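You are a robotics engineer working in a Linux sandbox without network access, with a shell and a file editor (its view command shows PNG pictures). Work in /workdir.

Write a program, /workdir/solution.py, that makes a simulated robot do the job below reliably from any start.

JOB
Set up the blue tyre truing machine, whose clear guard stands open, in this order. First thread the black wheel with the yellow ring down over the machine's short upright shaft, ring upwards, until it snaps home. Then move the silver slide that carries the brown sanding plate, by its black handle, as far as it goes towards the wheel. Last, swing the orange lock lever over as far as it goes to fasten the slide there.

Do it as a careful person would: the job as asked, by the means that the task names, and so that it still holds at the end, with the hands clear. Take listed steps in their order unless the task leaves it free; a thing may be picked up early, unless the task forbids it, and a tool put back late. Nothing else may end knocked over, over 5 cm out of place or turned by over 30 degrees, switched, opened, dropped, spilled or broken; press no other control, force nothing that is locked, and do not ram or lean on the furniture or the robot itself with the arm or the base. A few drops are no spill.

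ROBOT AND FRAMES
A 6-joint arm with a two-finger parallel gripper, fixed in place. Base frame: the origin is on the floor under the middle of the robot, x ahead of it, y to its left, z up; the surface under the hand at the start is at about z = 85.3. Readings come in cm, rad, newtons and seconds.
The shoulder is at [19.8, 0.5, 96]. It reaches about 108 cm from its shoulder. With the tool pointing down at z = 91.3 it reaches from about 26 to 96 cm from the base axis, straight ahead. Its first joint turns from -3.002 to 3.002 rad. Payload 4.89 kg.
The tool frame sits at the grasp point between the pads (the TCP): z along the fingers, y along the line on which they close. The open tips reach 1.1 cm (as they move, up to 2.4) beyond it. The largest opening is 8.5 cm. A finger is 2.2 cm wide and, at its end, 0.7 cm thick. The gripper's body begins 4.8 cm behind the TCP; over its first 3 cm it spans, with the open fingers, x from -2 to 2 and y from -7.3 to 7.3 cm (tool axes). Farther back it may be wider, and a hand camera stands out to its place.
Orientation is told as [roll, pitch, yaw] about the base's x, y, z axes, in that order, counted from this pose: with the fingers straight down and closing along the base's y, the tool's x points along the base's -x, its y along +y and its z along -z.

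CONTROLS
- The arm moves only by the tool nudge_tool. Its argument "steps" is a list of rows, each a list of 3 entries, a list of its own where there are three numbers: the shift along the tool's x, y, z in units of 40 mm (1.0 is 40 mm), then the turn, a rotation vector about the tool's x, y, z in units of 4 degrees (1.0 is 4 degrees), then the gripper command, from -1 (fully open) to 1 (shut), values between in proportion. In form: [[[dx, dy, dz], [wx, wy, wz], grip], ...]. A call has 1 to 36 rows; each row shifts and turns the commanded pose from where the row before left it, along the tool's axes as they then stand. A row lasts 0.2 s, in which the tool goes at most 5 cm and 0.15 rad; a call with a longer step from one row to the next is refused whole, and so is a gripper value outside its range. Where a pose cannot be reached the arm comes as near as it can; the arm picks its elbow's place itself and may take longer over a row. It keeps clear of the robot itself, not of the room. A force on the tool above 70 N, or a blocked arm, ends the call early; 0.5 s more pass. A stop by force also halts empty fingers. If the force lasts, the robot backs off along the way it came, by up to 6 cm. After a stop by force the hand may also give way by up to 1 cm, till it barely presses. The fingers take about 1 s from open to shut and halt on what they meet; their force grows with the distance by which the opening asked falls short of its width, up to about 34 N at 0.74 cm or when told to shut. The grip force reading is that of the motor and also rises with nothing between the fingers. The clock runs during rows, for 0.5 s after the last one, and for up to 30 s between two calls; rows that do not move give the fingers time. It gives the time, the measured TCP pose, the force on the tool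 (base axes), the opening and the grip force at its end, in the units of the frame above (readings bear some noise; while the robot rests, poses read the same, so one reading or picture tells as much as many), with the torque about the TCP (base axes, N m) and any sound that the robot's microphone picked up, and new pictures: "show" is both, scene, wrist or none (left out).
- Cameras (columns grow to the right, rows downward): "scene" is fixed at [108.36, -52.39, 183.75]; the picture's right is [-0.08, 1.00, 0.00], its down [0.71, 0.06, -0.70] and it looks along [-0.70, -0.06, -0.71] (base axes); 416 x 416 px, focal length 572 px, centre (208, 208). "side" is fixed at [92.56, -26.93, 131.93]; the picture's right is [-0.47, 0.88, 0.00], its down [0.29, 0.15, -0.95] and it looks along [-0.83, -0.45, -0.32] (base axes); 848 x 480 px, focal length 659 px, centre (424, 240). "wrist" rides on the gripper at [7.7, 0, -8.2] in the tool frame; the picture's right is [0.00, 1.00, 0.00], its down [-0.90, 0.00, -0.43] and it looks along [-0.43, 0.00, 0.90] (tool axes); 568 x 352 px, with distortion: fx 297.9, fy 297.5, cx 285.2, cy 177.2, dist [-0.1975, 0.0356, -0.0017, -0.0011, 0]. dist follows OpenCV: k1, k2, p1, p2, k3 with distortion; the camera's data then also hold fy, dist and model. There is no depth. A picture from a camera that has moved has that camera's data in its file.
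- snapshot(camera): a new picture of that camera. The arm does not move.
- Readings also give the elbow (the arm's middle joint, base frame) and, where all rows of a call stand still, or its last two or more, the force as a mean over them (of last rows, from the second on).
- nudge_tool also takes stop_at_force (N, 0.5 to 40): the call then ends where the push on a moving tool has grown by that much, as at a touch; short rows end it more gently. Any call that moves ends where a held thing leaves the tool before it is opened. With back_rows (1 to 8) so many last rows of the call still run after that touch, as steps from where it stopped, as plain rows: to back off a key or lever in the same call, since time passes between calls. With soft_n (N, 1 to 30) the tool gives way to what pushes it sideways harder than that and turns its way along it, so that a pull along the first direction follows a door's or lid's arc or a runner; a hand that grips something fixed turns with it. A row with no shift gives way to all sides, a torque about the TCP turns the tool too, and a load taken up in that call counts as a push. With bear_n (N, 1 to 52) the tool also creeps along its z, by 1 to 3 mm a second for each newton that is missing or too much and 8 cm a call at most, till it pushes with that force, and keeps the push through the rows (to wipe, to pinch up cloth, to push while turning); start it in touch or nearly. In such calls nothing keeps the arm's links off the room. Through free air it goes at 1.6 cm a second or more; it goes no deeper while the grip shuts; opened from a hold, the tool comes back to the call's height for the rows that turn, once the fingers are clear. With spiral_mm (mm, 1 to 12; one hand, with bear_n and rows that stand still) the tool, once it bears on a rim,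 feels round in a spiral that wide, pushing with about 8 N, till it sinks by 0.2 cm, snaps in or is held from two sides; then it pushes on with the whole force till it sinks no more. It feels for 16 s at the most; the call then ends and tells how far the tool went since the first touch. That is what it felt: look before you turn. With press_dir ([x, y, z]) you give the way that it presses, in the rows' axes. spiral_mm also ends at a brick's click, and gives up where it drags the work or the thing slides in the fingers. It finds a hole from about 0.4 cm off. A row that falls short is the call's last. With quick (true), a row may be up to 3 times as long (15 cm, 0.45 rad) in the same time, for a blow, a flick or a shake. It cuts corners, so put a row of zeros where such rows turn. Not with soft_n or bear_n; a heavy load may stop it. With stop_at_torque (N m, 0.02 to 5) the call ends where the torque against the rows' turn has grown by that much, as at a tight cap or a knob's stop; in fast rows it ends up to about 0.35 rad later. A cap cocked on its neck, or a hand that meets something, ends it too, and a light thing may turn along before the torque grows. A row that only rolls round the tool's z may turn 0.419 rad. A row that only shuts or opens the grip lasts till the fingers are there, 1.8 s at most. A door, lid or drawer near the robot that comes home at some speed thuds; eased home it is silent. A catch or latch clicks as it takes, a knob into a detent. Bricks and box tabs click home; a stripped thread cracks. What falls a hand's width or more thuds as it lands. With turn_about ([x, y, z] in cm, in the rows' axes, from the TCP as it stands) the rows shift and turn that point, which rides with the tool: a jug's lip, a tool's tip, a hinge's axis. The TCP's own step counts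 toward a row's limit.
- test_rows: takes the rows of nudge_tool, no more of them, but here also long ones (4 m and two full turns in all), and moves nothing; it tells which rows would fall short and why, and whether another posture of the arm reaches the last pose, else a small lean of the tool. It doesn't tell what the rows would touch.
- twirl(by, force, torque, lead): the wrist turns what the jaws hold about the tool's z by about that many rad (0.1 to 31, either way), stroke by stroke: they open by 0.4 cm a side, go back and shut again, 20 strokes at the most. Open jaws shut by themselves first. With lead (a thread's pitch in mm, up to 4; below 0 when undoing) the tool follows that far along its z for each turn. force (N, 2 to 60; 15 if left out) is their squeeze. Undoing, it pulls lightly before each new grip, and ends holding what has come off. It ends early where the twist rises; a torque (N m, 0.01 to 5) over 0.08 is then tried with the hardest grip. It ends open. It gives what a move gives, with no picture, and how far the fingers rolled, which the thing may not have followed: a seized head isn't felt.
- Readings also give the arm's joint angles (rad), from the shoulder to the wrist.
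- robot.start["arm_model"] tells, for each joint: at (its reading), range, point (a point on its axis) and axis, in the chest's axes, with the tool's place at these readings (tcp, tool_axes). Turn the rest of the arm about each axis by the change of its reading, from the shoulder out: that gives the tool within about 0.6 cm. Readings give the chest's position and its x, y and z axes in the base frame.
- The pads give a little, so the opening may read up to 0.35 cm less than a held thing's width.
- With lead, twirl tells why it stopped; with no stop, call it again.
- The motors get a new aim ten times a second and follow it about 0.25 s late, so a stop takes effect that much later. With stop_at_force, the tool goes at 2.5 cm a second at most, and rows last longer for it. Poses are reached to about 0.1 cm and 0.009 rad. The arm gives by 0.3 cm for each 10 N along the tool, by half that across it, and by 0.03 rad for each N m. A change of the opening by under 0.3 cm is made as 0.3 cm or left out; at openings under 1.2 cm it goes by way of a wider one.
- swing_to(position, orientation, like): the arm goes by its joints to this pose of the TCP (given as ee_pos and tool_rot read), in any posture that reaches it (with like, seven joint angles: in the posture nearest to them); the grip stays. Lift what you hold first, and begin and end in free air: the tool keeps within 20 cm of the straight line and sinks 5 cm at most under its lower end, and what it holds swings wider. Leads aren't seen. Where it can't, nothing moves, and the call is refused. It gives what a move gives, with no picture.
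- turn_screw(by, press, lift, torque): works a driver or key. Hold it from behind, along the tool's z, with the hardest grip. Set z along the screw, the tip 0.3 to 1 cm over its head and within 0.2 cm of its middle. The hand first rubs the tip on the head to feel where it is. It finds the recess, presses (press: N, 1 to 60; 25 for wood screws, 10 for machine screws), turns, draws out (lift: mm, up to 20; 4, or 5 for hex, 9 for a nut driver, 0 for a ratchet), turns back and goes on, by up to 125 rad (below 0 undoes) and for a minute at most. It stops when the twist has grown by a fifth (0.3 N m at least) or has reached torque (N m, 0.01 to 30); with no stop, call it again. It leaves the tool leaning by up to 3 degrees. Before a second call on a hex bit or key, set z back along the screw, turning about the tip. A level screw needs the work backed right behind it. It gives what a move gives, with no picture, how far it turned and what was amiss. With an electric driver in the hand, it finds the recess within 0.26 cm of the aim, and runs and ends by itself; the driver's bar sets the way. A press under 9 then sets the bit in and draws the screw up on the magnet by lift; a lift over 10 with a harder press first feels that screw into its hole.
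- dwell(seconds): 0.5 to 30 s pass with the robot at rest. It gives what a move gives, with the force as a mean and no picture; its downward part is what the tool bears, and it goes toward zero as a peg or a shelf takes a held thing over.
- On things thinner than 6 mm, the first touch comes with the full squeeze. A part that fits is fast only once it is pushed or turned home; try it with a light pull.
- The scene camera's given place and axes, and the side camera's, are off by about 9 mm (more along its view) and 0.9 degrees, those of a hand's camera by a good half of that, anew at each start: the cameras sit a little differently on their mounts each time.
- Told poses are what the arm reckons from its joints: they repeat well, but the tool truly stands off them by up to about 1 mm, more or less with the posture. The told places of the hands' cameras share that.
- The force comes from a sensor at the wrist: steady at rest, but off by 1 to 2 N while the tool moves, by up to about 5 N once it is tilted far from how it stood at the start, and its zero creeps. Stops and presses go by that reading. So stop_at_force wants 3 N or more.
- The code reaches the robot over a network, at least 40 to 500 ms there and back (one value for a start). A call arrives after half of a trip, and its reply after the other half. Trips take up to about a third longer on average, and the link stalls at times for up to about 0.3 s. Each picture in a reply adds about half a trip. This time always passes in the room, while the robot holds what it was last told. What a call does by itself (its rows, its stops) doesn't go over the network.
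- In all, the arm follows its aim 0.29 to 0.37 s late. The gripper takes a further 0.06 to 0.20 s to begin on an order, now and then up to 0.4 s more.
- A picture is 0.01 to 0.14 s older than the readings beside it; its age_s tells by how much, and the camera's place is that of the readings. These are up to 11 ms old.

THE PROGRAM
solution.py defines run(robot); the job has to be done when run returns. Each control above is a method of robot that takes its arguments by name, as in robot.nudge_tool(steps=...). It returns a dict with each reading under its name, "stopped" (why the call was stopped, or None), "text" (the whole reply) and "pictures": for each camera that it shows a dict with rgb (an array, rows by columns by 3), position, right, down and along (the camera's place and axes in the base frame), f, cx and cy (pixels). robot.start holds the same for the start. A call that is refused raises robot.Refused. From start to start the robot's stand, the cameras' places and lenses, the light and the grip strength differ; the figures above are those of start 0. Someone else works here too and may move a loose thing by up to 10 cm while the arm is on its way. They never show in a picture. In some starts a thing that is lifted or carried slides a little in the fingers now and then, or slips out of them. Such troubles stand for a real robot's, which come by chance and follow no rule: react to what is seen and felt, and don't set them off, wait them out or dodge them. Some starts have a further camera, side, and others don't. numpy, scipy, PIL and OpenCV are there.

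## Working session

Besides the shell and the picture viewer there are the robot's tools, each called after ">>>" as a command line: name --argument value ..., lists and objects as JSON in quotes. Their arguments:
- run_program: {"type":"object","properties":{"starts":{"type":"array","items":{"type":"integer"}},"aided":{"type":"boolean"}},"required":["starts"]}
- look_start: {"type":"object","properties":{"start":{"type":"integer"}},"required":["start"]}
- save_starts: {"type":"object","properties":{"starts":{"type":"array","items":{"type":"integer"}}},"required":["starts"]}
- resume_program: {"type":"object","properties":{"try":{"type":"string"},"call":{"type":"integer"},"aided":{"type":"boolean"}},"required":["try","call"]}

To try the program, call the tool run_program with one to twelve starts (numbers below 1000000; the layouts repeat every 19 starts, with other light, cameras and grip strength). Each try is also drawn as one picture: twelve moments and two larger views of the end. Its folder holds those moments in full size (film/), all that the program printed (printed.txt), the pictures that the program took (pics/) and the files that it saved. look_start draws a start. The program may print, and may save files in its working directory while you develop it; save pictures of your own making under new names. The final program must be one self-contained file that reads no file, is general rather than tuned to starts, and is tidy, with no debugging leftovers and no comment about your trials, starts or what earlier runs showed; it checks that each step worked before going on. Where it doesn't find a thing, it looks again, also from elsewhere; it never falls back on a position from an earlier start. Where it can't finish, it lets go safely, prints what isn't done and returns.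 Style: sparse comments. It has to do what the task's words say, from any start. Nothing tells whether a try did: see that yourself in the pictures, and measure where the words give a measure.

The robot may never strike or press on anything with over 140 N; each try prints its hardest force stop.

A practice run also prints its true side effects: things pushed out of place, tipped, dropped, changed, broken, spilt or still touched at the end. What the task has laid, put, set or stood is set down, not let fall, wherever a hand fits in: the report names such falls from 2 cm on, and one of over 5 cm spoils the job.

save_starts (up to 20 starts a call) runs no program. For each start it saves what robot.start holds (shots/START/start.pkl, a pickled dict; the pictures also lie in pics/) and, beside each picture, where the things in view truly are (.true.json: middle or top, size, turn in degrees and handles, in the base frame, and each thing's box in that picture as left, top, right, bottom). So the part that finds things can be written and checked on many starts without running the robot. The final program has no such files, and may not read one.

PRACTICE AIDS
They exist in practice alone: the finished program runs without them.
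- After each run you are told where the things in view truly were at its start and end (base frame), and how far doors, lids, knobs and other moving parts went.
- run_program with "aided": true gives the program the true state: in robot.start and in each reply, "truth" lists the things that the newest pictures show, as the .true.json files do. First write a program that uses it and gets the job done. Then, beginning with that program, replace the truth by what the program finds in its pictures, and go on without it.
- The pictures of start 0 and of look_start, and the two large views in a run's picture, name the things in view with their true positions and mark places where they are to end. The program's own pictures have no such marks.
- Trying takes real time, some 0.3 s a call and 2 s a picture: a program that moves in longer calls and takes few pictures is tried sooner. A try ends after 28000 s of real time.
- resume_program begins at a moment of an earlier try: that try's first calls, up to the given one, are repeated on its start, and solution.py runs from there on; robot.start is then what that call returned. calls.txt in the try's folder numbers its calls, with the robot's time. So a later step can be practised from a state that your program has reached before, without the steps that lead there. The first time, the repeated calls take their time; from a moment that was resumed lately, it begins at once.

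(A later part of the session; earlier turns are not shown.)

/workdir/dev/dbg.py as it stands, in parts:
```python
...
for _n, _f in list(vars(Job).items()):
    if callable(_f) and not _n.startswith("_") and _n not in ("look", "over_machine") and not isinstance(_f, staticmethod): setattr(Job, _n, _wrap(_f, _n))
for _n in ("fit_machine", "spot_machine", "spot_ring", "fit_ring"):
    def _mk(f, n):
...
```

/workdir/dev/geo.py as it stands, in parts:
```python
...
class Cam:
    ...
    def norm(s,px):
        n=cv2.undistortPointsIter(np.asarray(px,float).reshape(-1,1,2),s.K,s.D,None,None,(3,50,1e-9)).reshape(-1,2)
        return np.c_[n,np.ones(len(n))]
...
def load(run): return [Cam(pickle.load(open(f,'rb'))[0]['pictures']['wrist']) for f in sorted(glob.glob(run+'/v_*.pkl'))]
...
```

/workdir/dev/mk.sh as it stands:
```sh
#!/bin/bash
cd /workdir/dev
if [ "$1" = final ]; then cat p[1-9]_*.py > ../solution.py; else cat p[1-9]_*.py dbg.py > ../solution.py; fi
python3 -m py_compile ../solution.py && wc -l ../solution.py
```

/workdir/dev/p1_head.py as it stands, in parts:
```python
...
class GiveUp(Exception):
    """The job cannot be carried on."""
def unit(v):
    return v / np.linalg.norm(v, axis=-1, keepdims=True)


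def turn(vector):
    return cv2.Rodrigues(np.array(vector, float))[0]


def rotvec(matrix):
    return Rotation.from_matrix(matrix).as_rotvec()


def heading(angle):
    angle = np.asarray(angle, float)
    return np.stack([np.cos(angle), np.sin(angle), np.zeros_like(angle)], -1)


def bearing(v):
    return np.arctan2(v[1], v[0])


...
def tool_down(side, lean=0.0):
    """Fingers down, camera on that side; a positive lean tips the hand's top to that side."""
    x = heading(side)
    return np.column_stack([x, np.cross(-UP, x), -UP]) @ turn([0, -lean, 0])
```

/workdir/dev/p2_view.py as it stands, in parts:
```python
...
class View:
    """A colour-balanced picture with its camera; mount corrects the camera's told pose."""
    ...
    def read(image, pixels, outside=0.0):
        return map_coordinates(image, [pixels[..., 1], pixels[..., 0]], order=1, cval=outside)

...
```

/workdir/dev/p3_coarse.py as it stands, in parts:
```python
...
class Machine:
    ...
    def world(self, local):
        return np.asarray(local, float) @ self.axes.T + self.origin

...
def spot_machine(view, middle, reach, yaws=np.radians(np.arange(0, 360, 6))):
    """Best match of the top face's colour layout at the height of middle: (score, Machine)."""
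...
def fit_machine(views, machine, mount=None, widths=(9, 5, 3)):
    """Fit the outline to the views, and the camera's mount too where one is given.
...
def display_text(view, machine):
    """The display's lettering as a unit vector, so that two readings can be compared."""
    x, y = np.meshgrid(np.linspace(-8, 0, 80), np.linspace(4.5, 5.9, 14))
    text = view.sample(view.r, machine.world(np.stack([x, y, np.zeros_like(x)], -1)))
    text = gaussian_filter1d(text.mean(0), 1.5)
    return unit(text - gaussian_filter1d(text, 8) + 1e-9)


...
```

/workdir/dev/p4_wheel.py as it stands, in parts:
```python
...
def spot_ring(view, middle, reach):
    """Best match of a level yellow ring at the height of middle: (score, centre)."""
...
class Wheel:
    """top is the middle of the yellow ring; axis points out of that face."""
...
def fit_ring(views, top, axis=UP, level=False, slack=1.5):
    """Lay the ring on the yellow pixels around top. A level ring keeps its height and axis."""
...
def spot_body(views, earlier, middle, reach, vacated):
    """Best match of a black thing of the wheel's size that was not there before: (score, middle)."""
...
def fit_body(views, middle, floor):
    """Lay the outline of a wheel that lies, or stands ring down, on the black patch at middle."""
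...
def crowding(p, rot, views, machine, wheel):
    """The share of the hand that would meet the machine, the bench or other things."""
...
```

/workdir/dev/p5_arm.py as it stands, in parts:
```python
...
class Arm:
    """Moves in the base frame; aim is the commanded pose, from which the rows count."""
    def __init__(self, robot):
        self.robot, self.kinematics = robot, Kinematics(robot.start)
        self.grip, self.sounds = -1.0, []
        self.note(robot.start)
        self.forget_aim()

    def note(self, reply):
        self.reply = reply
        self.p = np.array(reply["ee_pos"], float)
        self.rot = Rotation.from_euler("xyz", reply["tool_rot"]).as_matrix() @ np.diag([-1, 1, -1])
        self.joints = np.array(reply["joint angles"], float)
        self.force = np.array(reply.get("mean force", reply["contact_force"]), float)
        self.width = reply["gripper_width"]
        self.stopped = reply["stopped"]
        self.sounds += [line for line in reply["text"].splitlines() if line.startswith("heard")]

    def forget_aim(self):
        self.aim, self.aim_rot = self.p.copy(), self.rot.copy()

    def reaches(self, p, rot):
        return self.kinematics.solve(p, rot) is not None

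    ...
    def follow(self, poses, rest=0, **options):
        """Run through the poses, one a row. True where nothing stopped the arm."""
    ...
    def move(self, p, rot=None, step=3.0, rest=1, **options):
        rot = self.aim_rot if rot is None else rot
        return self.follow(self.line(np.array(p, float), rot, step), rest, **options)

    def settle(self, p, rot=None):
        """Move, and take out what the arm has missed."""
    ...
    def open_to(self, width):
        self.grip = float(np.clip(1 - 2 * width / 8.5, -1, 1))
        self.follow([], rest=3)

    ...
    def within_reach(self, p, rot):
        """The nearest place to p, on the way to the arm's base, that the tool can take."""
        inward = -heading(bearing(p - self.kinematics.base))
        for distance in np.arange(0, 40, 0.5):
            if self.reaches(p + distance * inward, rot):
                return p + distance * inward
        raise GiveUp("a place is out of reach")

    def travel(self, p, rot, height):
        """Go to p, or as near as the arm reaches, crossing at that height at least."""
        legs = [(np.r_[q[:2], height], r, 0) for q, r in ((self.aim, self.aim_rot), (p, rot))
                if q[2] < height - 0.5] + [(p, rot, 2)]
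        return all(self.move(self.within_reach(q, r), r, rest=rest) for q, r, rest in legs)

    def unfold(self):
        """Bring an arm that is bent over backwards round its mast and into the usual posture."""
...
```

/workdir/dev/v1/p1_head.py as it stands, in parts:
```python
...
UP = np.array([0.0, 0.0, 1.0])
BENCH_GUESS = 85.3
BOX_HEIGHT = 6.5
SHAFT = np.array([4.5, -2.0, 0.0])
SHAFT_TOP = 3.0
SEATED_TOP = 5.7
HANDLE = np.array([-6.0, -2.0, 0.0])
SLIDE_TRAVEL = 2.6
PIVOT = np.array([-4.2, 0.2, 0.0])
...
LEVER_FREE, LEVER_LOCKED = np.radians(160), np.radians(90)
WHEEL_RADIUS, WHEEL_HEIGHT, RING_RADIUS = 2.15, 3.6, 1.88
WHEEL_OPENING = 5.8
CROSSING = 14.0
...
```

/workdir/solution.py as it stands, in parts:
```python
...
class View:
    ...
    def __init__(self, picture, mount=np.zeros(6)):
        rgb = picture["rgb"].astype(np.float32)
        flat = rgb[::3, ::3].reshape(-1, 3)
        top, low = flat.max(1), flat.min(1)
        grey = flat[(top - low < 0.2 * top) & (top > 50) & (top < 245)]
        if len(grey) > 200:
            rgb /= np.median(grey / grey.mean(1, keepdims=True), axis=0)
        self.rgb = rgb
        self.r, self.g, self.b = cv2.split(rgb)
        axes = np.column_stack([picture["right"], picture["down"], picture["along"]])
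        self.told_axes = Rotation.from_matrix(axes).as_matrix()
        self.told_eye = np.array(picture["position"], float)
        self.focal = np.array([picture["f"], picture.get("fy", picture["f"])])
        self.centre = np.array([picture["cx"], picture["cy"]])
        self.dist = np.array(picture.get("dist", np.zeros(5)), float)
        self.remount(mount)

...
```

```bash
cd /workdir/dev
cat > p6_job.py <<'EOF'
# ---------------------------------------------------------------- the job

class Job:
    def __init__(self, robot):
        self.robot, self.arm = robot, Arm(robot)
        self.mount = np.zeros(6)
        self.machine = None
        self.empty_display = None
        self.earlier = []       # views from before the wheel was first taken
        self.home = None        # where it stood then
        self.last_place = None
        self.taken_at = None
        self.held = None        # the wheel in the tool's frame

    # -- looking

    def look(self):
        return View(self.robot.snapshot(camera="wrist")["pictures"]["wrist"], self.mount)

    def fixed_views(self):
        return [View(self.robot.snapshot(camera=name)["pictures"][name])
                for name in self.robot.start["pictures"] if name != "wrist"]

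    def over_machine(self, local, side=0.0, lean=0.0):
        machine = self.machine
        return self.arm.travel(machine.world(local), tool_down(machine.front + side, lean),
                               machine.origin[2] + min(local[2], CROSSING))

    def machine_guesses(self):
        """Likely places of the machine: in the fixed cameras, then from all over the bench."""
        arm, base = self.arm, self.arm.kinematics.base
        level = np.r_[base[:2], BENCH_GUESS + BOX_HEIGHT]
        first = np.sign(bearing(arm.p - base) or 1)
        for angle in [None, *(first * np.radians([90, 55, 20, -15, -50, -90]))]:
            views = []
            if angle is not None:
                arm.travel(level + 42 * heading(angle) + 32 * UP, tool_down(angle + np.pi), level[2] + 32)
                views.append(self.look())
            spotted = [spot_machine(view, level, 110) for view in views + self.fixed_views()]
            yield from (guess for score, guess in sorted(spotted, key=lambda s: -s[0]) if score > 0.8)

    def find_machine(self):
        self.arm.unfold()
        for guess in self.machine_guesses():
            if self.sight_machine(guess) and self.calibrate():
                return
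        raise GiveUp("the machine was not found")

    def sight_machine(self, guess):
        self.machine = guess
        self.over_machine([0, 4, 24])
        view = self.look()
        score, spotted = spot_machine(view, guess.origin, 25)
        if score > 1.0:
            self.machine = fit_machine([view], spotted)[0]
            self.earlier = self.earlier or [view]
        return score > 1.0

    def calibrate(self):
        """Fit the machine and the hand camera's mount to views from several sides."""
        views, self.earlier = self.earlier, []
        for local, side, lean in (([-4, 2, 16], 70, 20), ([0, 4, 15], 0, 22),
                                  ([3, 3, 16], -75, 0), ([1, 1, 15], 0, 0)):
            self.over_machine(local, np.radians(side), np.radians(lean))
            views.append(self.look())
        machine, mount, agree = fit_machine(views, self.machine, self.mount, (18, 10, 5, 3))
        if np.median(agree) < 0.5:
            return False
        self.machine, self.mount, self.earlier = machine, mount, views
        self.empty_display = display_text(views[-1], machine)
        return True

    def refit(self, view):
        machine, _, agree = fit_machine([view], self.machine)
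        if agree[0] > 0.45:
            self.machine = machine
        return agree[0] > 0.45

    def inspect(self):
        """A view from over the slide, with the machine's place brought up to date."""
        for shift in ([0, 0, 0], [0, 1, 1], [1, 2, 3]):
            self.over_machine(HANDLE + [1.3, 0, 11] + shift)
            view = self.look()
            if self.refit(view):
                return view
            self.sight_machine(self.machine)
        raise GiveUp("the machine was lost from sight")

    def gauge(self, reader):
        value = reader(self.inspect(), self.machine)
        for shift in ([2.5, 2, 12], [0, 3, 13]):
            if value is None:
                self.over_machine(HANDLE + shift)
                value = reader(self.look(), self.machine)
        if value is None:
            raise GiveUp("a part of the machine cannot be made out")
        return value

    def survey(self, place):
        """Three views of a place from all round, as far as the arm reaches, clear of the guard."""
        arm, machine, views = self.arm, self.machine, []
        place = machine.world(np.maximum(machine.local(place), [-99, -4, -99]))
        inward, height = bearing(arm.kinematics.base - place), machine.origin[2] + CROSSING
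        sides = inward + np.radians([-120, 0, 120])
        for side in sides if arm.joints[6] > 0 else sides[::-1]:
            for pull in np.arange(0, 1.2, 0.1):
                back = unit(UP + 0.25 * heading(side) + pull * heading(inward))
                rot = turn(unit(np.cross(UP, back)) * np.arccos(back[2])) @ tool_down(side)
                p = place + back * max(19, (height - place[2]) / back[2])
                if arm.reaches(p, rot):
                    break
            arm.travel(p, rot, height)
            views.append(self.look())
        return views

    # -- the wheel

    def wheel_guesses(self):
        machine = self.machine
        level = np.r_[machine.origin[:2], machine.bench + WHEEL_HEIGHT]
        if self.last_place is not None:
            yield np.r_[self.last_place[:2], level[2]]
        for _ in range(2):
            spotted = [spot_ring(view, level, 60) for view in self.fixed_views()]
            yield from (top for score, top in sorted(spotted, key=lambda s: -s[0]) if score > 0.4)
            for x, y in ((20, 16), (18, -2), (0, 2), (0, 20), (-20, 14), (20, 34), (38, 14)):
                yield machine.world([x, y, level[2] - machine.origin[2]])

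    def wheel_in(self, views, place):
        """The wheel near that place: by its ring, else as a black thing that is new there."""
        machine = self.machine
        floors = (machine.bench, machine.origin[2])
        rings = [spot_ring(view, np.r_[place[:2], top], 25) for view in views
                 for top in (*(floor + WHEEL_HEIGHT for floor in floors), floors[1] + SEATED_TOP)]
        for score, top in sorted(rings, key=lambda s: -s[0])[:3]:
            wheel = fit_ring(views, top) if score > 0.4 else None
            if wheel and wheel.seen > 0.6:
                return wheel
        if self.home is None:
            return None
        bodies = [(*spot_body(views, self.earlier, np.r_[place[:2], floor + 2], 22, self.home), floor)
                  for floor in floors]
        score, middle, floor = max(bodies, key=lambda body: body[0])
        return fit_body(views, middle, floor) if score > 0.5 else None

    def find_wheel(self):
        for place in self.wheel_guesses():
            for _ in range(3):
                views = self.survey(place)
                wheel = self.wheel_in(views, place)
                if self.home is None:
                    self.earlier += views
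                if wheel is None:
                    break
                if np.linalg.norm((wheel.middle - place)[:2]) < 6:
                    self.last_place = wheel.middle
                    return wheel, views
                place = wheel.middle
        raise GiveUp("the wheel was not found")

    def easiest(self, choices, views, wheel):
        """Of (cost, p, rot), the cheapest that is within reach, counting what is in the way."""
        rated = [(cost + crowding(p, rot, views, self.machine, wheel), p, rot) for cost, p, rot in choices]
        for cost, p, rot in sorted(rated, key=lambda choice: choice[0]):
            if self.arm.reaches(p - 5 * rot[:, 2], rot) and self.arm.reaches(p, rot):
                return cost, p, rot
        return np.inf, None, None

    def hover(self, p, rot):
        arm, height = self.arm, self.machine.origin[2] + CROSSING
        above = p - rot[:, 2] * max(5, (height - p[2]) / -rot[2, 2])
        if not arm.reaches(above, rot):
            above = p - 5 * rot[:, 2]
        return arm.travel(above, rot, height) and arm.move(p - 5 * rot[:, 2], rot, step=2.0, rest=2)

    def close_on(self, p):
        arm = self.arm
        along = arm.aim_rot[:, 2]
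        arm.settle(p - 3.4 * along)
        if not arm.move(arm.aim + 3.4 * along, step=0.4, stop_at_force=6):
            return False
        arm.open_to(0)
        self.taken_at = arm.p, arm.rot
        return abs(arm.width - 2 * WHEEL_RADIUS) < 0.5

    def release(self, width=WHEEL_OPENING):
        arm = self.arm
        arm.open_to(width)
        arm.forget_aim()
        arm.move(arm.aim - 6 * arm.rot[:, 2], step=1.5)
        self.taken_at = None

    def set_down(self, p, rot):
        arm = self.arm
        arm.move(arm.aim + 2 * UP)
        if self.hover(p + 1.5 * UP, rot) and arm.move(p + 1.5 * UP, rot, step=1.0):
            arm.move(p - 2 * UP, step=0.2, stop_at_force=4)
        self.last_place = arm.p

    def let_go(self):
        """Put back what the hand still holds, open it and draw it away."""
        if self.taken_at is not None and self.arm.width > 3.0:
            self.set_down(*self.taken_at)
        self.release()

    def pick(self, wheel, views):
        arm, front = self.arm, self.machine.front
        grasp = wheel.top - 0.5 * wheel.axis
        _, p, rot = self.easiest([(0.003 * abs(side) + 0.03 * lean, grasp, tool_down(front + side, lean))
                                  for side in np.radians(np.arange(-180, 180, 15))
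                                  for lean in np.radians([0, 10, 20, 30])], views, wheel)
        if p is None:
            raise GiveUp("the wheel is out of reach")
        arm.open_to(WHEEL_OPENING)
        self.hover(p, rot)
        now = fit_ring([self.look()], wheel.top, wheel.axis, level=True)
        if now.seen < 0.5 or np.linalg.norm(now.top - wheel.top) > 1.5:
            return False
        self.home = now.middle if self.home is None else self.home
        if not self.close_on(p + now.top - wheel.top):
            return False
        self.held = Wheel((now.top - arm.p) @ arm.rot, now.axis @ arm.rot)
        return self.see_held(self.look())

    def turn_over(self, wheel, views):
        """Tip a fallen wheel towards ring up by a quarter turn, or first take it to an open place."""
        arm, lying = self.arm, wheel.tilt < 2.4
        around = np.radians(np.arange(0, 360, 30))
        sides = bearing(wheel.axis) + np.array([0, np.pi]) if lying else around
        spots = [(self.home, self.earlier[-3:], Wheel(self.home + UP * WHEEL_HEIGHT / 2, UP))]
        if wheel.middle[2] < self.machine.bench + 3:
            spots.append((wheel.middle, views, wheel))

        def pose(middle, side, lean):
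            rot = tool_down(side, np.radians(lean))
            return middle - 1.1 * rot[:, 2], rot

        leans = range(-50, 51, 10)
        ends = {lean: min((self.easiest([(0, *pose(middle, side, lean)) for side in around], seen, there)
                           for middle, seen, there in spots), key=lambda end: end[0]) for lean in leans}
        plans = []
        for side in sides:
            for lean in leans[1:-1]:
                cost, p, rot = self.easiest([(0, *pose(wheel.middle, side, lean))], views, wheel)
                way = np.sign(wheel.axis @ heading(side) if lying else lean)
                for tip, loss in ((80, 0), (70, 0.004), (0, 0.05)):
                    end = ends.get(lean - way * tip)
                    if end:
                        plans.append((cost + end[0] + loss, (p, rot), end[1:]))
        cost, take, leave = min(plans, key=lambda plan: plan[0])
        if cost > 0.3:
            raise GiveUp("the fallen wheel cannot be taken")
        arm.open_to(WHEEL_OPENING + 0.4)
        if self.hover(*take) and self.close_on(take[0]):
            self.set_down(*leave)
            self.taken_at = None
        self.let_go()

    def see_held(self, view):
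        """Measure how the wheel sits in the fingers; False where it is gone or badly askew."""
        arm = self.arm
        wheel = fit_ring([view], arm.p + arm.rot @ self.held.top, arm.rot @ self.held.axis)
        if arm.width < 3.0 or wheel.seen < 0.5:
            return False
        self.held = Wheel((wheel.top - arm.p) @ arm.rot, wheel.axis @ arm.rot)
        return -0.7 < np.arctan2(self.held.axis[0], -self.held.axis[2]) < 0.4

    def over_shaft(self, height):
        """The pose that stands the held wheel upright, its foot that high on the shaft's line."""
        lean = -np.arctan2(self.held.axis[0], -self.held.axis[2])
        rot = tool_down(self.machine.front, lean if abs(lean) > 0.035 else 0)
        return self.machine.world(SHAFT + height * UP) - rot @ self.held.foot, rot

    def align(self):
        arm = self.arm
        for _ in range(6):
            view = self.look()
            if not self.see_held(view):
                return False
            if not self.refit(view):
                self.sight_machine(self.machine)
                p, rot = self.over_shaft(7.0)
                arm.travel(p, rot, p[2])
                continue
            p, rot = self.over_shaft(SHAFT_TOP + 0.5)
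            if (np.linalg.norm((p - arm.p)[:2]) < 0.1 and abs(p[2] - arm.p[2]) < 0.3
                    and np.linalg.norm(rotvec(arm.rot.T @ rot)) < 0.05):
                break
            arm.settle(p, rot)
        return self.machine.local(arm.p + arm.rot @ self.held.foot)[2] < SHAFT_TOP + 1

    def entered(self):
        return self.machine.local(self.arm.p + self.arm.rot @ self.held.foot)[2] < SHAFT_TOP - 0.45

    def bear_down(self, force, rows, **options):
        self.arm.follow([], rest=rows, bear_n=force, press_dir=(-UP @ self.arm.rot).tolist(), **options)

    def thread(self):
        """Carry the held wheel onto the shaft and press it down there."""
        arm = self.arm
        p, rot = self.over_shaft(7.0)
        carried = arm.move(arm.aim - 4 * arm.rot[:, 2], step=1.5, rest=0) and arm.travel(p, rot, p[2])
        self.last_place = arm.p
        for _ in range(3):
            if not (carried and self.align()):
                break
            arm.move(arm.aim - 2.2 * UP, step=0.15, stop_at_force=5)
            if not self.entered():
                self.bear_down(12, 4, spiral_mm=4)
            if self.entered():
                self.bear_down(25, 10)
                self.release(5.5)
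                return True
            arm.move(arm.p + 1.5 * UP, step=0.5)
        return False

    def press_rim(self):
        arm = self.arm
        arm.open_to(3.0)
        self.over_machine(SHAFT + (SEATED_TOP + 4.5) * UP)
        arm.move(arm.aim - 3.5 * UP, step=0.2, stop_at_force=5)
        self.bear_down(32, 10)
        self.release(3.0)

    def wheel_state(self):
        """"home", "loose" where it sits on the shaft without having snapped, or "off"."""
        view, machine = self.inspect(), self.machine
        seat = machine.world(SHAFT + SEATED_TOP * UP)
        wheel = fit_ring([view], seat, level=True)
        if wheel.seen < 0.6 or np.linalg.norm(wheel.top - seat) > 0.6:
            return "off"
        noticed = display_text(view, machine) @ self.empty_display < 0.6
        return "home" if noticed or self.arm.snapped else "loose"

    def fit_wheel(self):
        for _ in range(10):
            wheel, views = self.find_wheel()
            if wheel.tilt > 0.7:
                self.turn_over(wheel, views)
                continue
            on_shaft = np.linalg.norm(self.machine.local(wheel.foot) - SHAFT - 2.1 * UP) < 0.5
            if not on_shaft and not (self.pick(wheel, views) and self.thread()):
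                self.let_go()
                continue
            for _ in range(3):
                state = self.wheel_state()
                if state == "home":
                    return
                if state == "off":
                    break
                self.press_rim()
        raise GiveUp("the wheel did not snap home")

    # -- slide and lever

    def creep_to_stop(self, poses, force):
        """Go through (p, rot, direction) one by one; True once the way is barred by that force."""
        for p, rot, direction in poses:
            self.arm.move(p, rot, rest=2)
            if -self.arm.force @ direction > force:
                return True
        return False

    def push_handle(self, offset):
        arm, machine = self.arm, self.machine
        forward, felt = machine.axes[:, 0], False
        arm.open_to(3.0)
        arm.settle(machine.world(HANDLE + [offset + 0.1, 0, 8.5]), tool_down(machine.front))
        if arm.move(arm.aim - 2.9 * UP, step=0.4, stop_at_force=6):
            arm.open_to(0)
            arm.move(arm.aim + max(SLIDE_TRAVEL - offset - 0.5, 0) * forward, step=0.3, stop_at_force=12)
            felt = self.creep_to_stop([(arm.aim + s * forward, None, forward)
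                                       for s in np.arange(0.08, 1.5, 0.08)], 9)
        self.release(2.8)
        return felt

    def move_slide(self):
        offset = self.gauge(slide_offset)
        for _ in range(3):
            felt = self.push_handle(offset)
            offset = self.gauge(slide_offset)
            if felt and offset > SLIDE_TRAVEL - 0.15:
                return
        raise GiveUp("the slide did not reach its stop")

    def push_lever(self, angle, goal):
        """Fork the lever between the fingers and swing it to the stop at goal."""
        arm, machine, way = self.arm, self.machine, np.sign(goal - (LEVER_FREE + LEVER_LOCKED) / 2)

        def fork(at, height=4.2):
            return machine.world(PIVOT + 3.0 * heading(at) + height * UP), tool_down(machine.yaw + at)

        felt = False
        arm.move(*fork(angle, 11))
        arm.open_to(2.2)
        arm.settle(*fork(angle, 8))
        if arm.move(arm.aim - 3.8 * UP, step=0.4, stop_at_force=6):
            arm.open_to(1.3)
            if arm.follow([fork(at) for at in np.linspace(angle, goal, 15)], stop_at_force=12):
                felt = self.creep_to_stop([(*fork(at), heading(machine.yaw + at + way * np.pi / 2))
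                                           for at in goal + way * np.radians(np.arange(2, 24, 2))], 7)
        self.release(2.6)
        return felt

    def swing_lever(self, goal):
        angle = self.gauge(lever_angle)
        for _ in range(3):
            felt = self.push_lever(angle, goal)
            angle = self.gauge(lever_angle)
            if felt and abs(angle - goal) < np.radians(5):
                return
        raise GiveUp("the lever did not reach its stop")

    def lock_slide(self):
        for _ in range(2):
            self.swing_lever(LEVER_LOCKED)
            if self.gauge(slide_offset) > SLIDE_TRAVEL - 0.15:
                return
            self.swing_lever(LEVER_FREE)
            self.move_slide()
        raise GiveUp("the slide does not stay at its stop")

    def withdraw(self):
        if self.taken_at is not None or self.arm.grip > 0.9:
            self.let_go()
        self.arm.move(self.arm.within_reach(self.arm.p + 8 * UP, self.arm.rot))


def run(robot):
    job = Job(robot)
    steps = [("thread the wheel onto the shaft", job.fit_wheel),
             ("move the slide up to the wheel", job.move_slide),
             ("swing the lock lever over", job.lock_slide)]
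    try:
        job.find_machine()
        while steps:
            steps[0][1]()
            steps.pop(0)
        print("Done: the wheel is home, the slide is at its stop and the lever is locked.")
    except (GiveUp, robot.Refused) as reason:
        print(f"Not done: {'; '.join(name for name, _ in steps)} ({reason}).")
    try:
        job.withdraw()
    except (GiveUp, robot.Refused) as reason:
        print(f"The hand could not be drawn back ({reason}).")
EOF
python3 - <<'EOF'
def sub(f,a,b,n=1):
    s=open(f).read(); assert a in s,(f,a); open(f,'w').write(s.replace(a,b) if n==0 else s.replace(a,b,n))
sub('p5_arm.py','self.grip, self.sounds = -1.0, []','self.grip, self.snapped = -1.0, False')
sub('p5_arm.py','''        self.sounds += [line for line in reply["text"].splitlines() if line.startswith("heard")]
''','''        self.snapped |= any(line.startswith("heard") and "snap" in line
                            for line in reply["text"].splitlines())
''')
sub('p5_arm.py','        self.reply = reply\n','')
sub('dbg.py','("look", "over_machine")','("look", "over_machine", "easiest", "refit", "entered", "over_shaft")')
sub('dbg.py','("fit_machine", "spot_machine", "spot_ring", "fit_ring")','("fit_machine", "spot_machine", "spot_ring", "fit_ring", "spot_body", "fit_body")')
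EOF
./mk.sh
```

```text
1132 ../solution.py
```

>>> run_program --starts '[0,1,22]' --aided true

```text
start 0: the program ran to its end; ended at 146 s after 87 calls; force stops 0; side effects: none; picture: runs/019_start0/film.png
truly, at the start (base frame, cm): truer arbor middle [26.5, -74.6, 93.8], turned to 0.0 degrees (shut 0.0, open 360.0); truer feed slide middle [20.7, -68.8, 93.8], slid to 0.0 (shut 0.0, open 2.6); truer feed lock lever middle [21.3, -65.7, 94.2], turned to 0.0 degrees (shut 0.0, open 70.0); tyre warmer lid middle [15.5, -45.3, 93.4], turned to -0.0 degrees (shut 0.0, open 105.0); sprung abrasive plate middle [23.1, -71.2, 95.8], slid to -0.0 (shut 0.0, open 0.3); warmer heat dial middle [19.4, -35.5, 92.5], turned to 0.0 degrees (shut 0.0, open 140.0); tyre warmer middle [17.7, -43.1, 88.9], turned 135.0 degrees; tyre truer middle [24.7, -70.0, 90.9], turned 135.0 degrees; truer power switch middle [34.6, -71.4, 92.4], slid to 0.0 (shut 0.0, open 1.0); truer guard middle [19.0, -81.7, 96.5], turned to 105.0 degrees (shut 0.0, open 105.0); hex driver middle [42.5, -51.7, 93.8], turned 135.0 degrees; hex driver middle [45.0, -54.2, 93.8], turned 135.0 degrees; tyre truer plug middle [1.7, -77.5, 94.2], turned 135.0 degrees; hex driver middle [47.6, -56.8, 93.8], turned 135.0 degrees; tyre warmer cord middle [-0.8, -58.3, 86.1]; driver stand middle [46.3, -55.5, 87.6], turned 135.0 degrees
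truly, at the end (base frame, cm): truer arbor middle [26.5, -74.6, 93.8], turned to 0.4 degrees (shut 0.0, open 360.0); truer feed slide middle [22.5, -70.6, 93.8], slid to 2.59 (shut 0.0, open 2.6); truer feed lock lever middle [22.8, -66.0, 94.2], turned to 70.0 degrees (shut 0.0, open 70.0); sprung abrasive plate middle [24.9, -73.0, 95.8], slid to 0.07 (shut 0.0, open 0.3); yellow-ringed rear wheel middle [26.5, -74.6, 95.7], turned 175.0 degrees; truer guard middle [19.0, -81.7, 96.5], turned to 105.0 degrees (shut 0.0, open 105.0); tyre truer middle [24.8, -70.0, 90.9], turned 135.0 degrees; truer power switch middle [34.6, -71.4, 92.4], slid to 0.0 (shut 0.0, open 1.0); tyre truer plug middle [1.7, -77.5, 94.2], turned 135.0 degrees; tyre truer cord middle [7.3, -74.7, 86.7]; tyre warmer lid middle [15.5, -45.3, 93.4], turned to -0.0 degrees (shut 0.0, open 105.0); tyre warmer plug middle [-9.6, -66.2, 94.2], turned 135.0 degrees; tyre warmer cord middle [-0.8, -58.3, 86.1]; hex driver middle [42.5, -51.7, 93.8], turned 135.0 degrees; blue-ringed rear wheel middle [46.0, -67.9, 87.1], turned -175.0 degrees; tyre warmer middle [17.7, -43.1, 88.9], turned 135.0 degrees
truly, parts that move: truer arbor turns from 0 (shut) to 360 (open) degrees: 0 at the start, 0 to 0.4 on the way, 0.4 at the end; truer feed slide slides from 0 (shut) to 26 (open) mm: 0 at the start, 0 to 26 on the way, 25.9 at the end; truer feed lock lever turns from 0 (shut) to 70 (open) degrees: 0 at the start, 0 to 70 on the way, 70 at the end; tyre warmer lid turns from 0 (shut) to 105 (open) degrees: -0 at the start, -0 to -0 on the way, -0 at the end; sprung abrasive plate slides from 0 (shut) to 3 (open) mm: -0 at the start, -0 to 0.8 on the way, 0.7 at the end; warmer heat dial turns from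 0 (shut) to 140 (open) degrees: 0 at the start, 0 to 0 on the way, 0 at the end; truer power switch slides from 0 (shut) to 10 (open) mm: 0 at the start, 0 to 0 on the way, 0 at the end; truer guard turns from 0 (shut) to 105 (open) degrees: 105 at the start, 105 to 105 on the way, 105 at the end
Done: the wheel is home, the slide is at its stop and the lever is locked.

start 1: the program ran to its end; ended at 153 s after 83 calls; force stops 0; side effects: none; picture: runs/019_start1/film.png
truly, at the start (base frame, cm): truer arbor middle [33.6, -74.6, 93.8], turned to 0.0 degrees (shut 0.0, open 360.0); truer feed slide middle [27.7, -68.8, 93.8], slid to 0.0 (shut 0.0, open 2.6); truer feed lock lever middle [28.4, -65.7, 94.2], turned to 0.0 degrees (shut 0.0, open 70.0); tyre warmer lid middle [22.6, -45.3, 93.4], turned to -0.0 degrees (shut 0.0, open 105.0); sprung abrasive plate middle [30.2, -71.2, 95.8], slid to -0.0 (shut 0.0, open 0.3); warmer heat dial middle [26.4, -35.5, 92.5], turned to 0.0 degrees (shut 0.0, open 140.0); tyre warmer middle [24.7, -43.1, 88.9], turned 135.0 degrees; tyre truer middle [31.8, -70.0, 90.9], turned 135.0 degrees; truer power switch middle [41.7, -71.4, 92.4], slid to 0.0 (shut 0.0, open 1.0); truer guard middle [26.0, -81.7, 96.5], turned to 105.0 degrees (shut 0.0, open 105.0); tyre warmer cord middle [6.3, -58.3, 86.1]; hex driver middle [49.6, -51.7, 93.8], turned 135.0 degrees; tyre truer plug middle [8.8, -77.5, 94.2], turned 135.0 degrees; hex driver middle [52.1, -54.2, 93.8], turned 135.0 degrees; tyre warmer plug middle [-2.6, -66.2, 94.2], turned 135.0 degrees; tyre truer cord middle [14.3, -74.7, 86.7]
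truly, at the end (base frame, cm): truer arbor middle [33.6, -74.6, 93.8], turned to 4.1 degrees (shut 0.0, open 360.0); truer feed slide middle [29.6, -70.6, 93.8], slid to 2.59 (shut 0.0, open 2.6); truer feed lock lever middle [29.9, -66.0, 94.2], turned to 70.0 degrees (shut 0.0, open 70.0); sprung abrasive plate middle [32.0, -73.0, 95.8], slid to 0.06 (shut 0.0, open 0.3); yellow-ringed rear wheel middle [33.6, -74.6, 95.7], turned 179.0 degrees; truer guard middle [26.0, -81.7, 96.5], turned to 105.0 degrees (shut 0.0, open 105.0); tyre truer middle [31.8, -70.0, 90.9], turned 135.0 degrees; truer power switch middle [41.7, -71.4, 92.4], slid to 0.0 (shut 0.0, open 1.0); tyre truer plug middle [8.8, -77.5, 94.2], turned 135.0 degrees; tyre truer cord middle [14.4, -74.7, 86.7]; tyre warmer lid middle [22.6, -45.3, 93.4], turned to -0.0 degrees (shut 0.0, open 105.0); tyre warmer plug middle [-2.6, -66.2, 94.2], turned 135.0 degrees; tyre warmer cord middle [6.3, -58.3, 86.1]; tyre warmer middle [24.7, -43.1, 88.9], turned 135.0 degrees; hex driver middle [49.6, -51.7, 93.8], turned 135.0 degrees; blue-ringed rear wheel middle [53.0, -67.9, 87.1], turned -175.0 degrees
truly, parts that move: truer arbor turns from 0 (shut) to 360 (open) degrees: 0 at the start, 0 to 4.1 on the way, 4.1 at the end; truer feed slide slides from 0 (shut) to 26 (open) mm: 0 at the start, 0 to 26 on the way, 25.9 at the end; truer feed lock lever turns from 0 (shut) to 70 (open) degrees: 0 at the start, 0 to 70 on the way, 70 at the end; tyre warmer lid turns from 0 (shut) to 105 (open) degrees: -0 at the start, -0 to -0 on the way, -0 at the end; sprung abrasive plate slides from 0 (shut) to 3 (open) mm: -0 at the start, -0 to 0.7 on the way, 0.6 at the end; warmer heat dial turns from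 0 (shut) to 140 (open) degrees: 0 at the start, 0 to 0 on the way, 0 at the end; truer power switch slides from 0 (shut) to 10 (open) mm: 0 at the start, 0 to 0 on the way, 0 at the end; truer guard turns from 0 (shut) to 105 (open) degrees: 105 at the start, 105 to 105 on the way, 105 at the end
Done: the wheel is home, the slide is at its stop and the lever is locked.

start 22: the program ran to its end; ended at 159 s after 91 calls; force stops 0; side effects: none; picture: runs/019_start22/film.png
truly, at the start (base frame, cm): truer arbor middle [26.5, -74.6, 93.8], turned to 0.0 degrees (shut 0.0, open 360.0); truer feed slide middle [20.7, -68.8, 93.8], slid to 0.0 (shut 0.0, open 2.6); truer feed lock lever middle [21.3, -65.7, 94.2], turned to 0.0 degrees (shut 0.0, open 70.0); tyre warmer lid middle [15.5, -45.3, 93.4], turned to -0.0 degrees (shut 0.0, open 105.0); warmer heat dial middle [19.4, -35.5, 92.5], turned to 0.0 degrees (shut 0.0, open 140.0); tyre warmer plug middle [-9.6, -66.2, 94.2], turned 135.0 degrees; tyre warmer cord middle [-0.8, -58.3, 86.1]; tyre warmer middle [17.7, -43.1, 88.9], turned 135.0 degrees
truly, at the end (base frame, cm): truer arbor middle [26.5, -74.6, 93.8], turned to 0.6 degrees (shut 0.0, open 360.0); truer feed slide middle [22.5, -70.6, 93.8], slid to 2.59 (shut 0.0, open 2.6); truer feed lock lever middle [22.8, -66.0, 94.2], turned to 70.0 degrees (shut 0.0, open 70.0); sprung abrasive plate middle [24.9, -73.0, 95.8], slid to 0.07 (shut 0.0, open 0.3); yellow-ringed rear wheel middle [26.5, -74.6, 95.7], turned 176.0 degrees; truer guard middle [19.0, -81.7, 96.5], turned to 105.0 degrees (shut 0.0, open 105.0); tyre truer middle [24.8, -70.0, 90.9], turned 135.0 degrees; truer power switch middle [34.7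, -71.4, 92.4], slid to 0.0 (shut 0.0, open 1.0); tyre truer plug middle [1.7, -77.5, 94.2], turned 135.0 degrees; tyre truer cord middle [7.3, -74.7, 86.7]; tyre warmer lid middle [15.5, -45.3, 93.4], turned to -0.0 degrees (shut 0.0, open 105.0); tyre warmer plug middle [-9.6, -66.2, 94.2], turned 135.0 degrees; tyre warmer cord middle [-0.8, -58.3, 86.1]; hex driver middle [42.5, -51.7, 93.8], turned 135.0 degrees; tyre warmer middle [17.7, -43.1, 88.9], turned 135.0 degrees; blue-ringed rear wheel middle [46.0, -67.9, 87.1], turned -175.0 degrees
truly, parts that move: truer arbor turns from 0 (shut) to 360 (open) degrees: 0 at the start, 0 to 0.6 on the way, 0.6 at the end; truer feed slide slides from 0 (shut) to 26 (open) mm: 0 at the start, 0 to 26 on the way, 25.9 at the end; truer feed lock lever turns from 0 (shut) to 70 (open) degrees: 0 at the start, 0 to 70 on the way, 70 at the end; tyre warmer lid turns from 0 (shut) to 105 (open) degrees: -0 at the start, -0 to -0 on the way, -0 at the end; warmer heat dial turns from 0 (shut) to 140 (open) degrees: 0 at the start, 0 to 0 on the way, 0 at the end; sprung abrasive plate slides from 0 (shut) to 3 (open) mm: -0 at the start, -0 to 0.8 on the way, 0.7 at the end; truer guard turns from 0 (shut) to 105 (open) degrees: 105 at the start, 105 to 105 on the way, 105 at the end; truer power switch slides from 0 (shut) to 10 (open) mm: 0 at the start, 0 to 0 on the way, 0 at the end
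Done: the wheel is home, the slide is at its stop and the lever is locked.
```

```bash
cd /workdir/dev; cp ../solution.py sol_v2.py; grep -n "pick\|easiest" ../runs/019_start1/log.txt | head; sed -n '/> find_wheel/,/< pick/p' ../runs/019_start1/log.txt | cut -c1-150 | grep -v spot_ring | head -40
cat > stage.py <<'EOF'


import os, pickle, json
_SCEN = json.loads('''@@''')
def _which(robot):
    key = [round(float(x), 1) for x in robot.start["pictures"]["scene"]["position"]]
    return min(_SCEN, key=lambda s: np.abs(np.array(s["key"]) - key).sum() + abs(s["mean"] - robot.start["pictures"]["scene"]["rgb"].mean()))
_look = Job.look
def _keep(self):
    r = self.robot.snapshot(camera="wrist"); v = View(r["pictures"]["wrist"], self.mount); v.raw = r["pictures"]["wrist"]
    v.truth = [t for t in r.get("truth", []) if "yellow" in t["name"]]
    return v
Job.look = _keep
_wi = Job.wheel_in
_n = [0]
def _wheel_in(self, views, place):
    w = _wi(self, views, place)
    pickle.dump(dict(views=[v.raw for v in views], earlier=[v.raw for v in self.earlier], mount=self.mount, origin=self.machine.origin, yaw=self.machine.yaw,
                     place=place, home=self.home, truth=[t for v in views for t in v.truth][-1:]), open(f"w_{_n[0]:02d}.pkl", "wb")); _n[0] += 1
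    t = [(t["centre"], t.get("tilt")) for v in views for t in v.truth][-1:]
    print("saw", None if w is None else (self.machine.local(w.middle).round(1).tolist(), round(np.degrees(w.tilt)), round(np.degrees(bearing(w.axis)))), "true", [(self.machine.local(np.array(c)).round(1).tolist(), a) for c, a in t])
    return w
Job.wheel_in = _wheel_in
_run2 = run
def run(robot):
    sc = _which(robot); print({k: v for k, v in sc.items() if k not in ("key", "mean")})
    if sc.get("noside"): robot.start["pictures"].pop("side", None)
    if sc.get("nofixed"): Job.fixed_views = lambda self: []
    drops = list(sc.get("drops", [])); moves = list(sc.get("moves", []))
    thread, hover, bear = Job.thread, Job.hover, Job.bear_down
    def thread2(self):
        if not drops: return thread(self)
        f = drops.pop(0); arm = self.arm
        p, rot = self.over_shaft(7.0)
        if f < 0: arm.move(arm.aim - f * UP)
        else:
            arm.move(arm.aim - 4 * arm.rot[:, 2], step=1.5, rest=0); arm.move(np.r_[arm.aim[:2], p[2]], rest=0)
            path = arm.line(p, rot, 3.0); k = max(1, int(min(f, 1) * len(path)))
            arm.follow(path[:k], rest=0)
            if f > 1: self.align(); arm.move(arm.aim + (f - 2) * self.machine.axes[:, 0])
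        g = arm.grip; arm.open_to(5.0); arm.open_to(0)
        self.last_place = arm.p
        return False
    Job.thread = thread2
    pick = Job.pick
    def pick2(self, wheel, views):
        if moves:
            d = moves.pop(0); arm = self.arm; home, last = self.home, self.last_place
            pick(self, wheel, views); p, rot = self.taken_at
            goal = p + self.machine.axes @ [d[0], d[1], 0]; mid = goal + rot @ self.held.middle
            _, p2, r2 = self.easiest([(0, mid - (r := tool_down(s, l)) @ self.held.middle, r) for s in np.radians(np.arange(0, 360, 15)) for l in np.radians([0, 10, 20, 25])][:], views, wheel)
            if d[2:]: r2 = tool_down(bearing(arm.kinematics.base - mid), np.radians(d[2])); p2 = mid - r2 @ self.held.middle + .5 * UP
            self.set_down(p2, r2); self.release(); self.home, self.last_place = home, last
        return pick(self, wheel, views)
    Job.pick = pick2
    if "weak" in sc:
        def bear2(self, force, rows, **o): bear(self, min(force, sc["weak"]) if force == 25 else force, rows, **o)
        Job.bear_down = bear2
    _run2(robot)
EOF
cat > stg.py <<'EOF'
import sys,json,pickle,subprocess
S=eval(sys.argv[1]); out=[]
for k,v in S.items():
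    st=pickle.load(open(f'/workdir/shots/{k}/start.pkl','rb')); p=st['pictures']['scene']
    out.append(dict(v,start=k,key=[round(float(x),1) for x in p['position']],mean=float(p['rgb'].mean())))
subprocess.run('/workdir/dev/mk.sh')
open('/workdir/solution.py','a').write(open('/workdir/dev/stage.py').read().replace('@@',json.dumps(out)))
EOF
python3 stg.py "{2:dict(drops=[-5]),3:dict(drops=[0.1]),4:dict(drops=[0.4]),5:dict(drops=[0.6]),6:dict(drops=[0.85]),7:dict(drops=[1.0])}"
```

```text
58:  > pick ( W(top [ 57.96 -72.26  88.77] ax [-0.02  0.01  1.  ] seen 0.98) (  ))
77:  < pick True
  > find_wheel ()
    > wheel_guesses ()
    < wheel_guesses <generator object Job.wheel_guesses at 0x7f8e5e128760>
    > fixed_views ()
      #13 snapshot {'camera': 'scene'} 
      #14 snapshot {'camera': 'side'} 
    < fixed_views ( )
    > survey ( [ 57.59 -74.35  88.72])
      #15 28.9 11  [59.03, -69.37, 107.1] F [0.17, -0.04, 0.29] w 8.51   [([58.0, -72.1, 87.1], 0)]
      #16 snapshot {'camera': 'wrist'} [([58.0, -72.1, 87.1], 0)]
      #17 34.1 19  [54.95, -70.55, 107.18] F [0.28, 0.17, 0.16] w 8.51   [([58.0, -72.1, 87.1], 0)]
      #18 snapshot {'camera': 'wrist'} [([58.0, -72.1, 87.1], 0)]
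      #19 39.3 19  [52.47, -73.93, 107.09] F [-0.14, 0.41, 0.39] w 8.51   [([58.0, -72.1, 87.1], 0)]
      #20 snapshot {'camera': 'wrist'} [([58.0, -72.1, 87.1], 0)]
    < survey (  )
    > wheel_in ( (  ) [ 57.59 -74.35  88.72])
      = fit_ring W(top [ 57.96 -72.26  88.77] ax [-0.02  0.01  1.  ] seen 0.98)
    < wheel_in W(top [ 57.96 -72.26  88.77] ax [-0.02  0.01  1.  ] seen 0.98)
  < find_wheel (W(top [ 57.96 -72.26  88.77] ax [-0.02  0.01  1.  ] seen 0.98) (  ))
  > pick ( W(top [ 57.96 -72.26  88.77] ax [-0.02  0.01  1.  ] seen 0.98) (  ))
    #21 43.1 3  [52.47, -73.92, 107.09] F [-0.26, 0.09, 0.3] w 5.85   [([58.0, -72.1, 87.1], 0)]
    > hover ( [ 57.97 -72.27  88.27] R(side 15 lean -0))
      #22 50.4 31  [55.35, -68.59, 105.74] F [0.3, 0.5, 0.5] w 5.85   [([58.0, -72.1, 87.1], 0)]
      #23 52.7 7  [58.0, -72.15, 93.33] F [0.28, 0.55, 0.3] w 5.85   [([58.0, -72.1, 87.1], 0)]
      #24 54.2 3  [58.0, -72.15, 93.34] F [0.2, 0.73, 0.29] w 5.85   [([58.0, -72.1, 87.1], 0)]
    < hover True
    #25 snapshot {'camera': 'wrist'} [([58.0, -72.1, 87.1], 0)]
    = fit_ring W(top [ 57.94 -72.24  88.77] ax [-0.02  0.01  1.  ] seen 1.00)
    > close_on ( [ 57.95 -72.25  88.27])
      #26 56.1 2  [58.0, -72.13, 91.75] F [-0.4, 0.0, 0.6] w 5.85   [([58.0, -72.1, 87.1], 0)]
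      #27 57.5 2  [57.93, -72.27, 91.64] F [-0.4, 0.0, 1.2] w 5.85   [([58.0, -72.1, 87.1], 0)]
      #28 60.5 10 {'stop_at_force': 6} [57.95, -72.25, 88.31] F [0.0, 0.4, 0.9] w 5.85   [([58.0, -72.1, 87.1], 0)]
      #29 62.5 3  [57.95, -72.26, 88.33] F [-0.15, 0.36, 1.97] w 4.31   [([58.0, -72.2, 87.1], 0)]
    < close_on True
    #30 snapshot {'camera': 'wrist'} [([58.0, -72.2, 87.1], 0)]
    > see_held ( )
      = fit_ring W(top [ 57.89 -72.35  88.67] ax [-0.02 -0.    1.  ] seen 1.00)
    < see_held True
  < pick True
1132 ../solution.py
```

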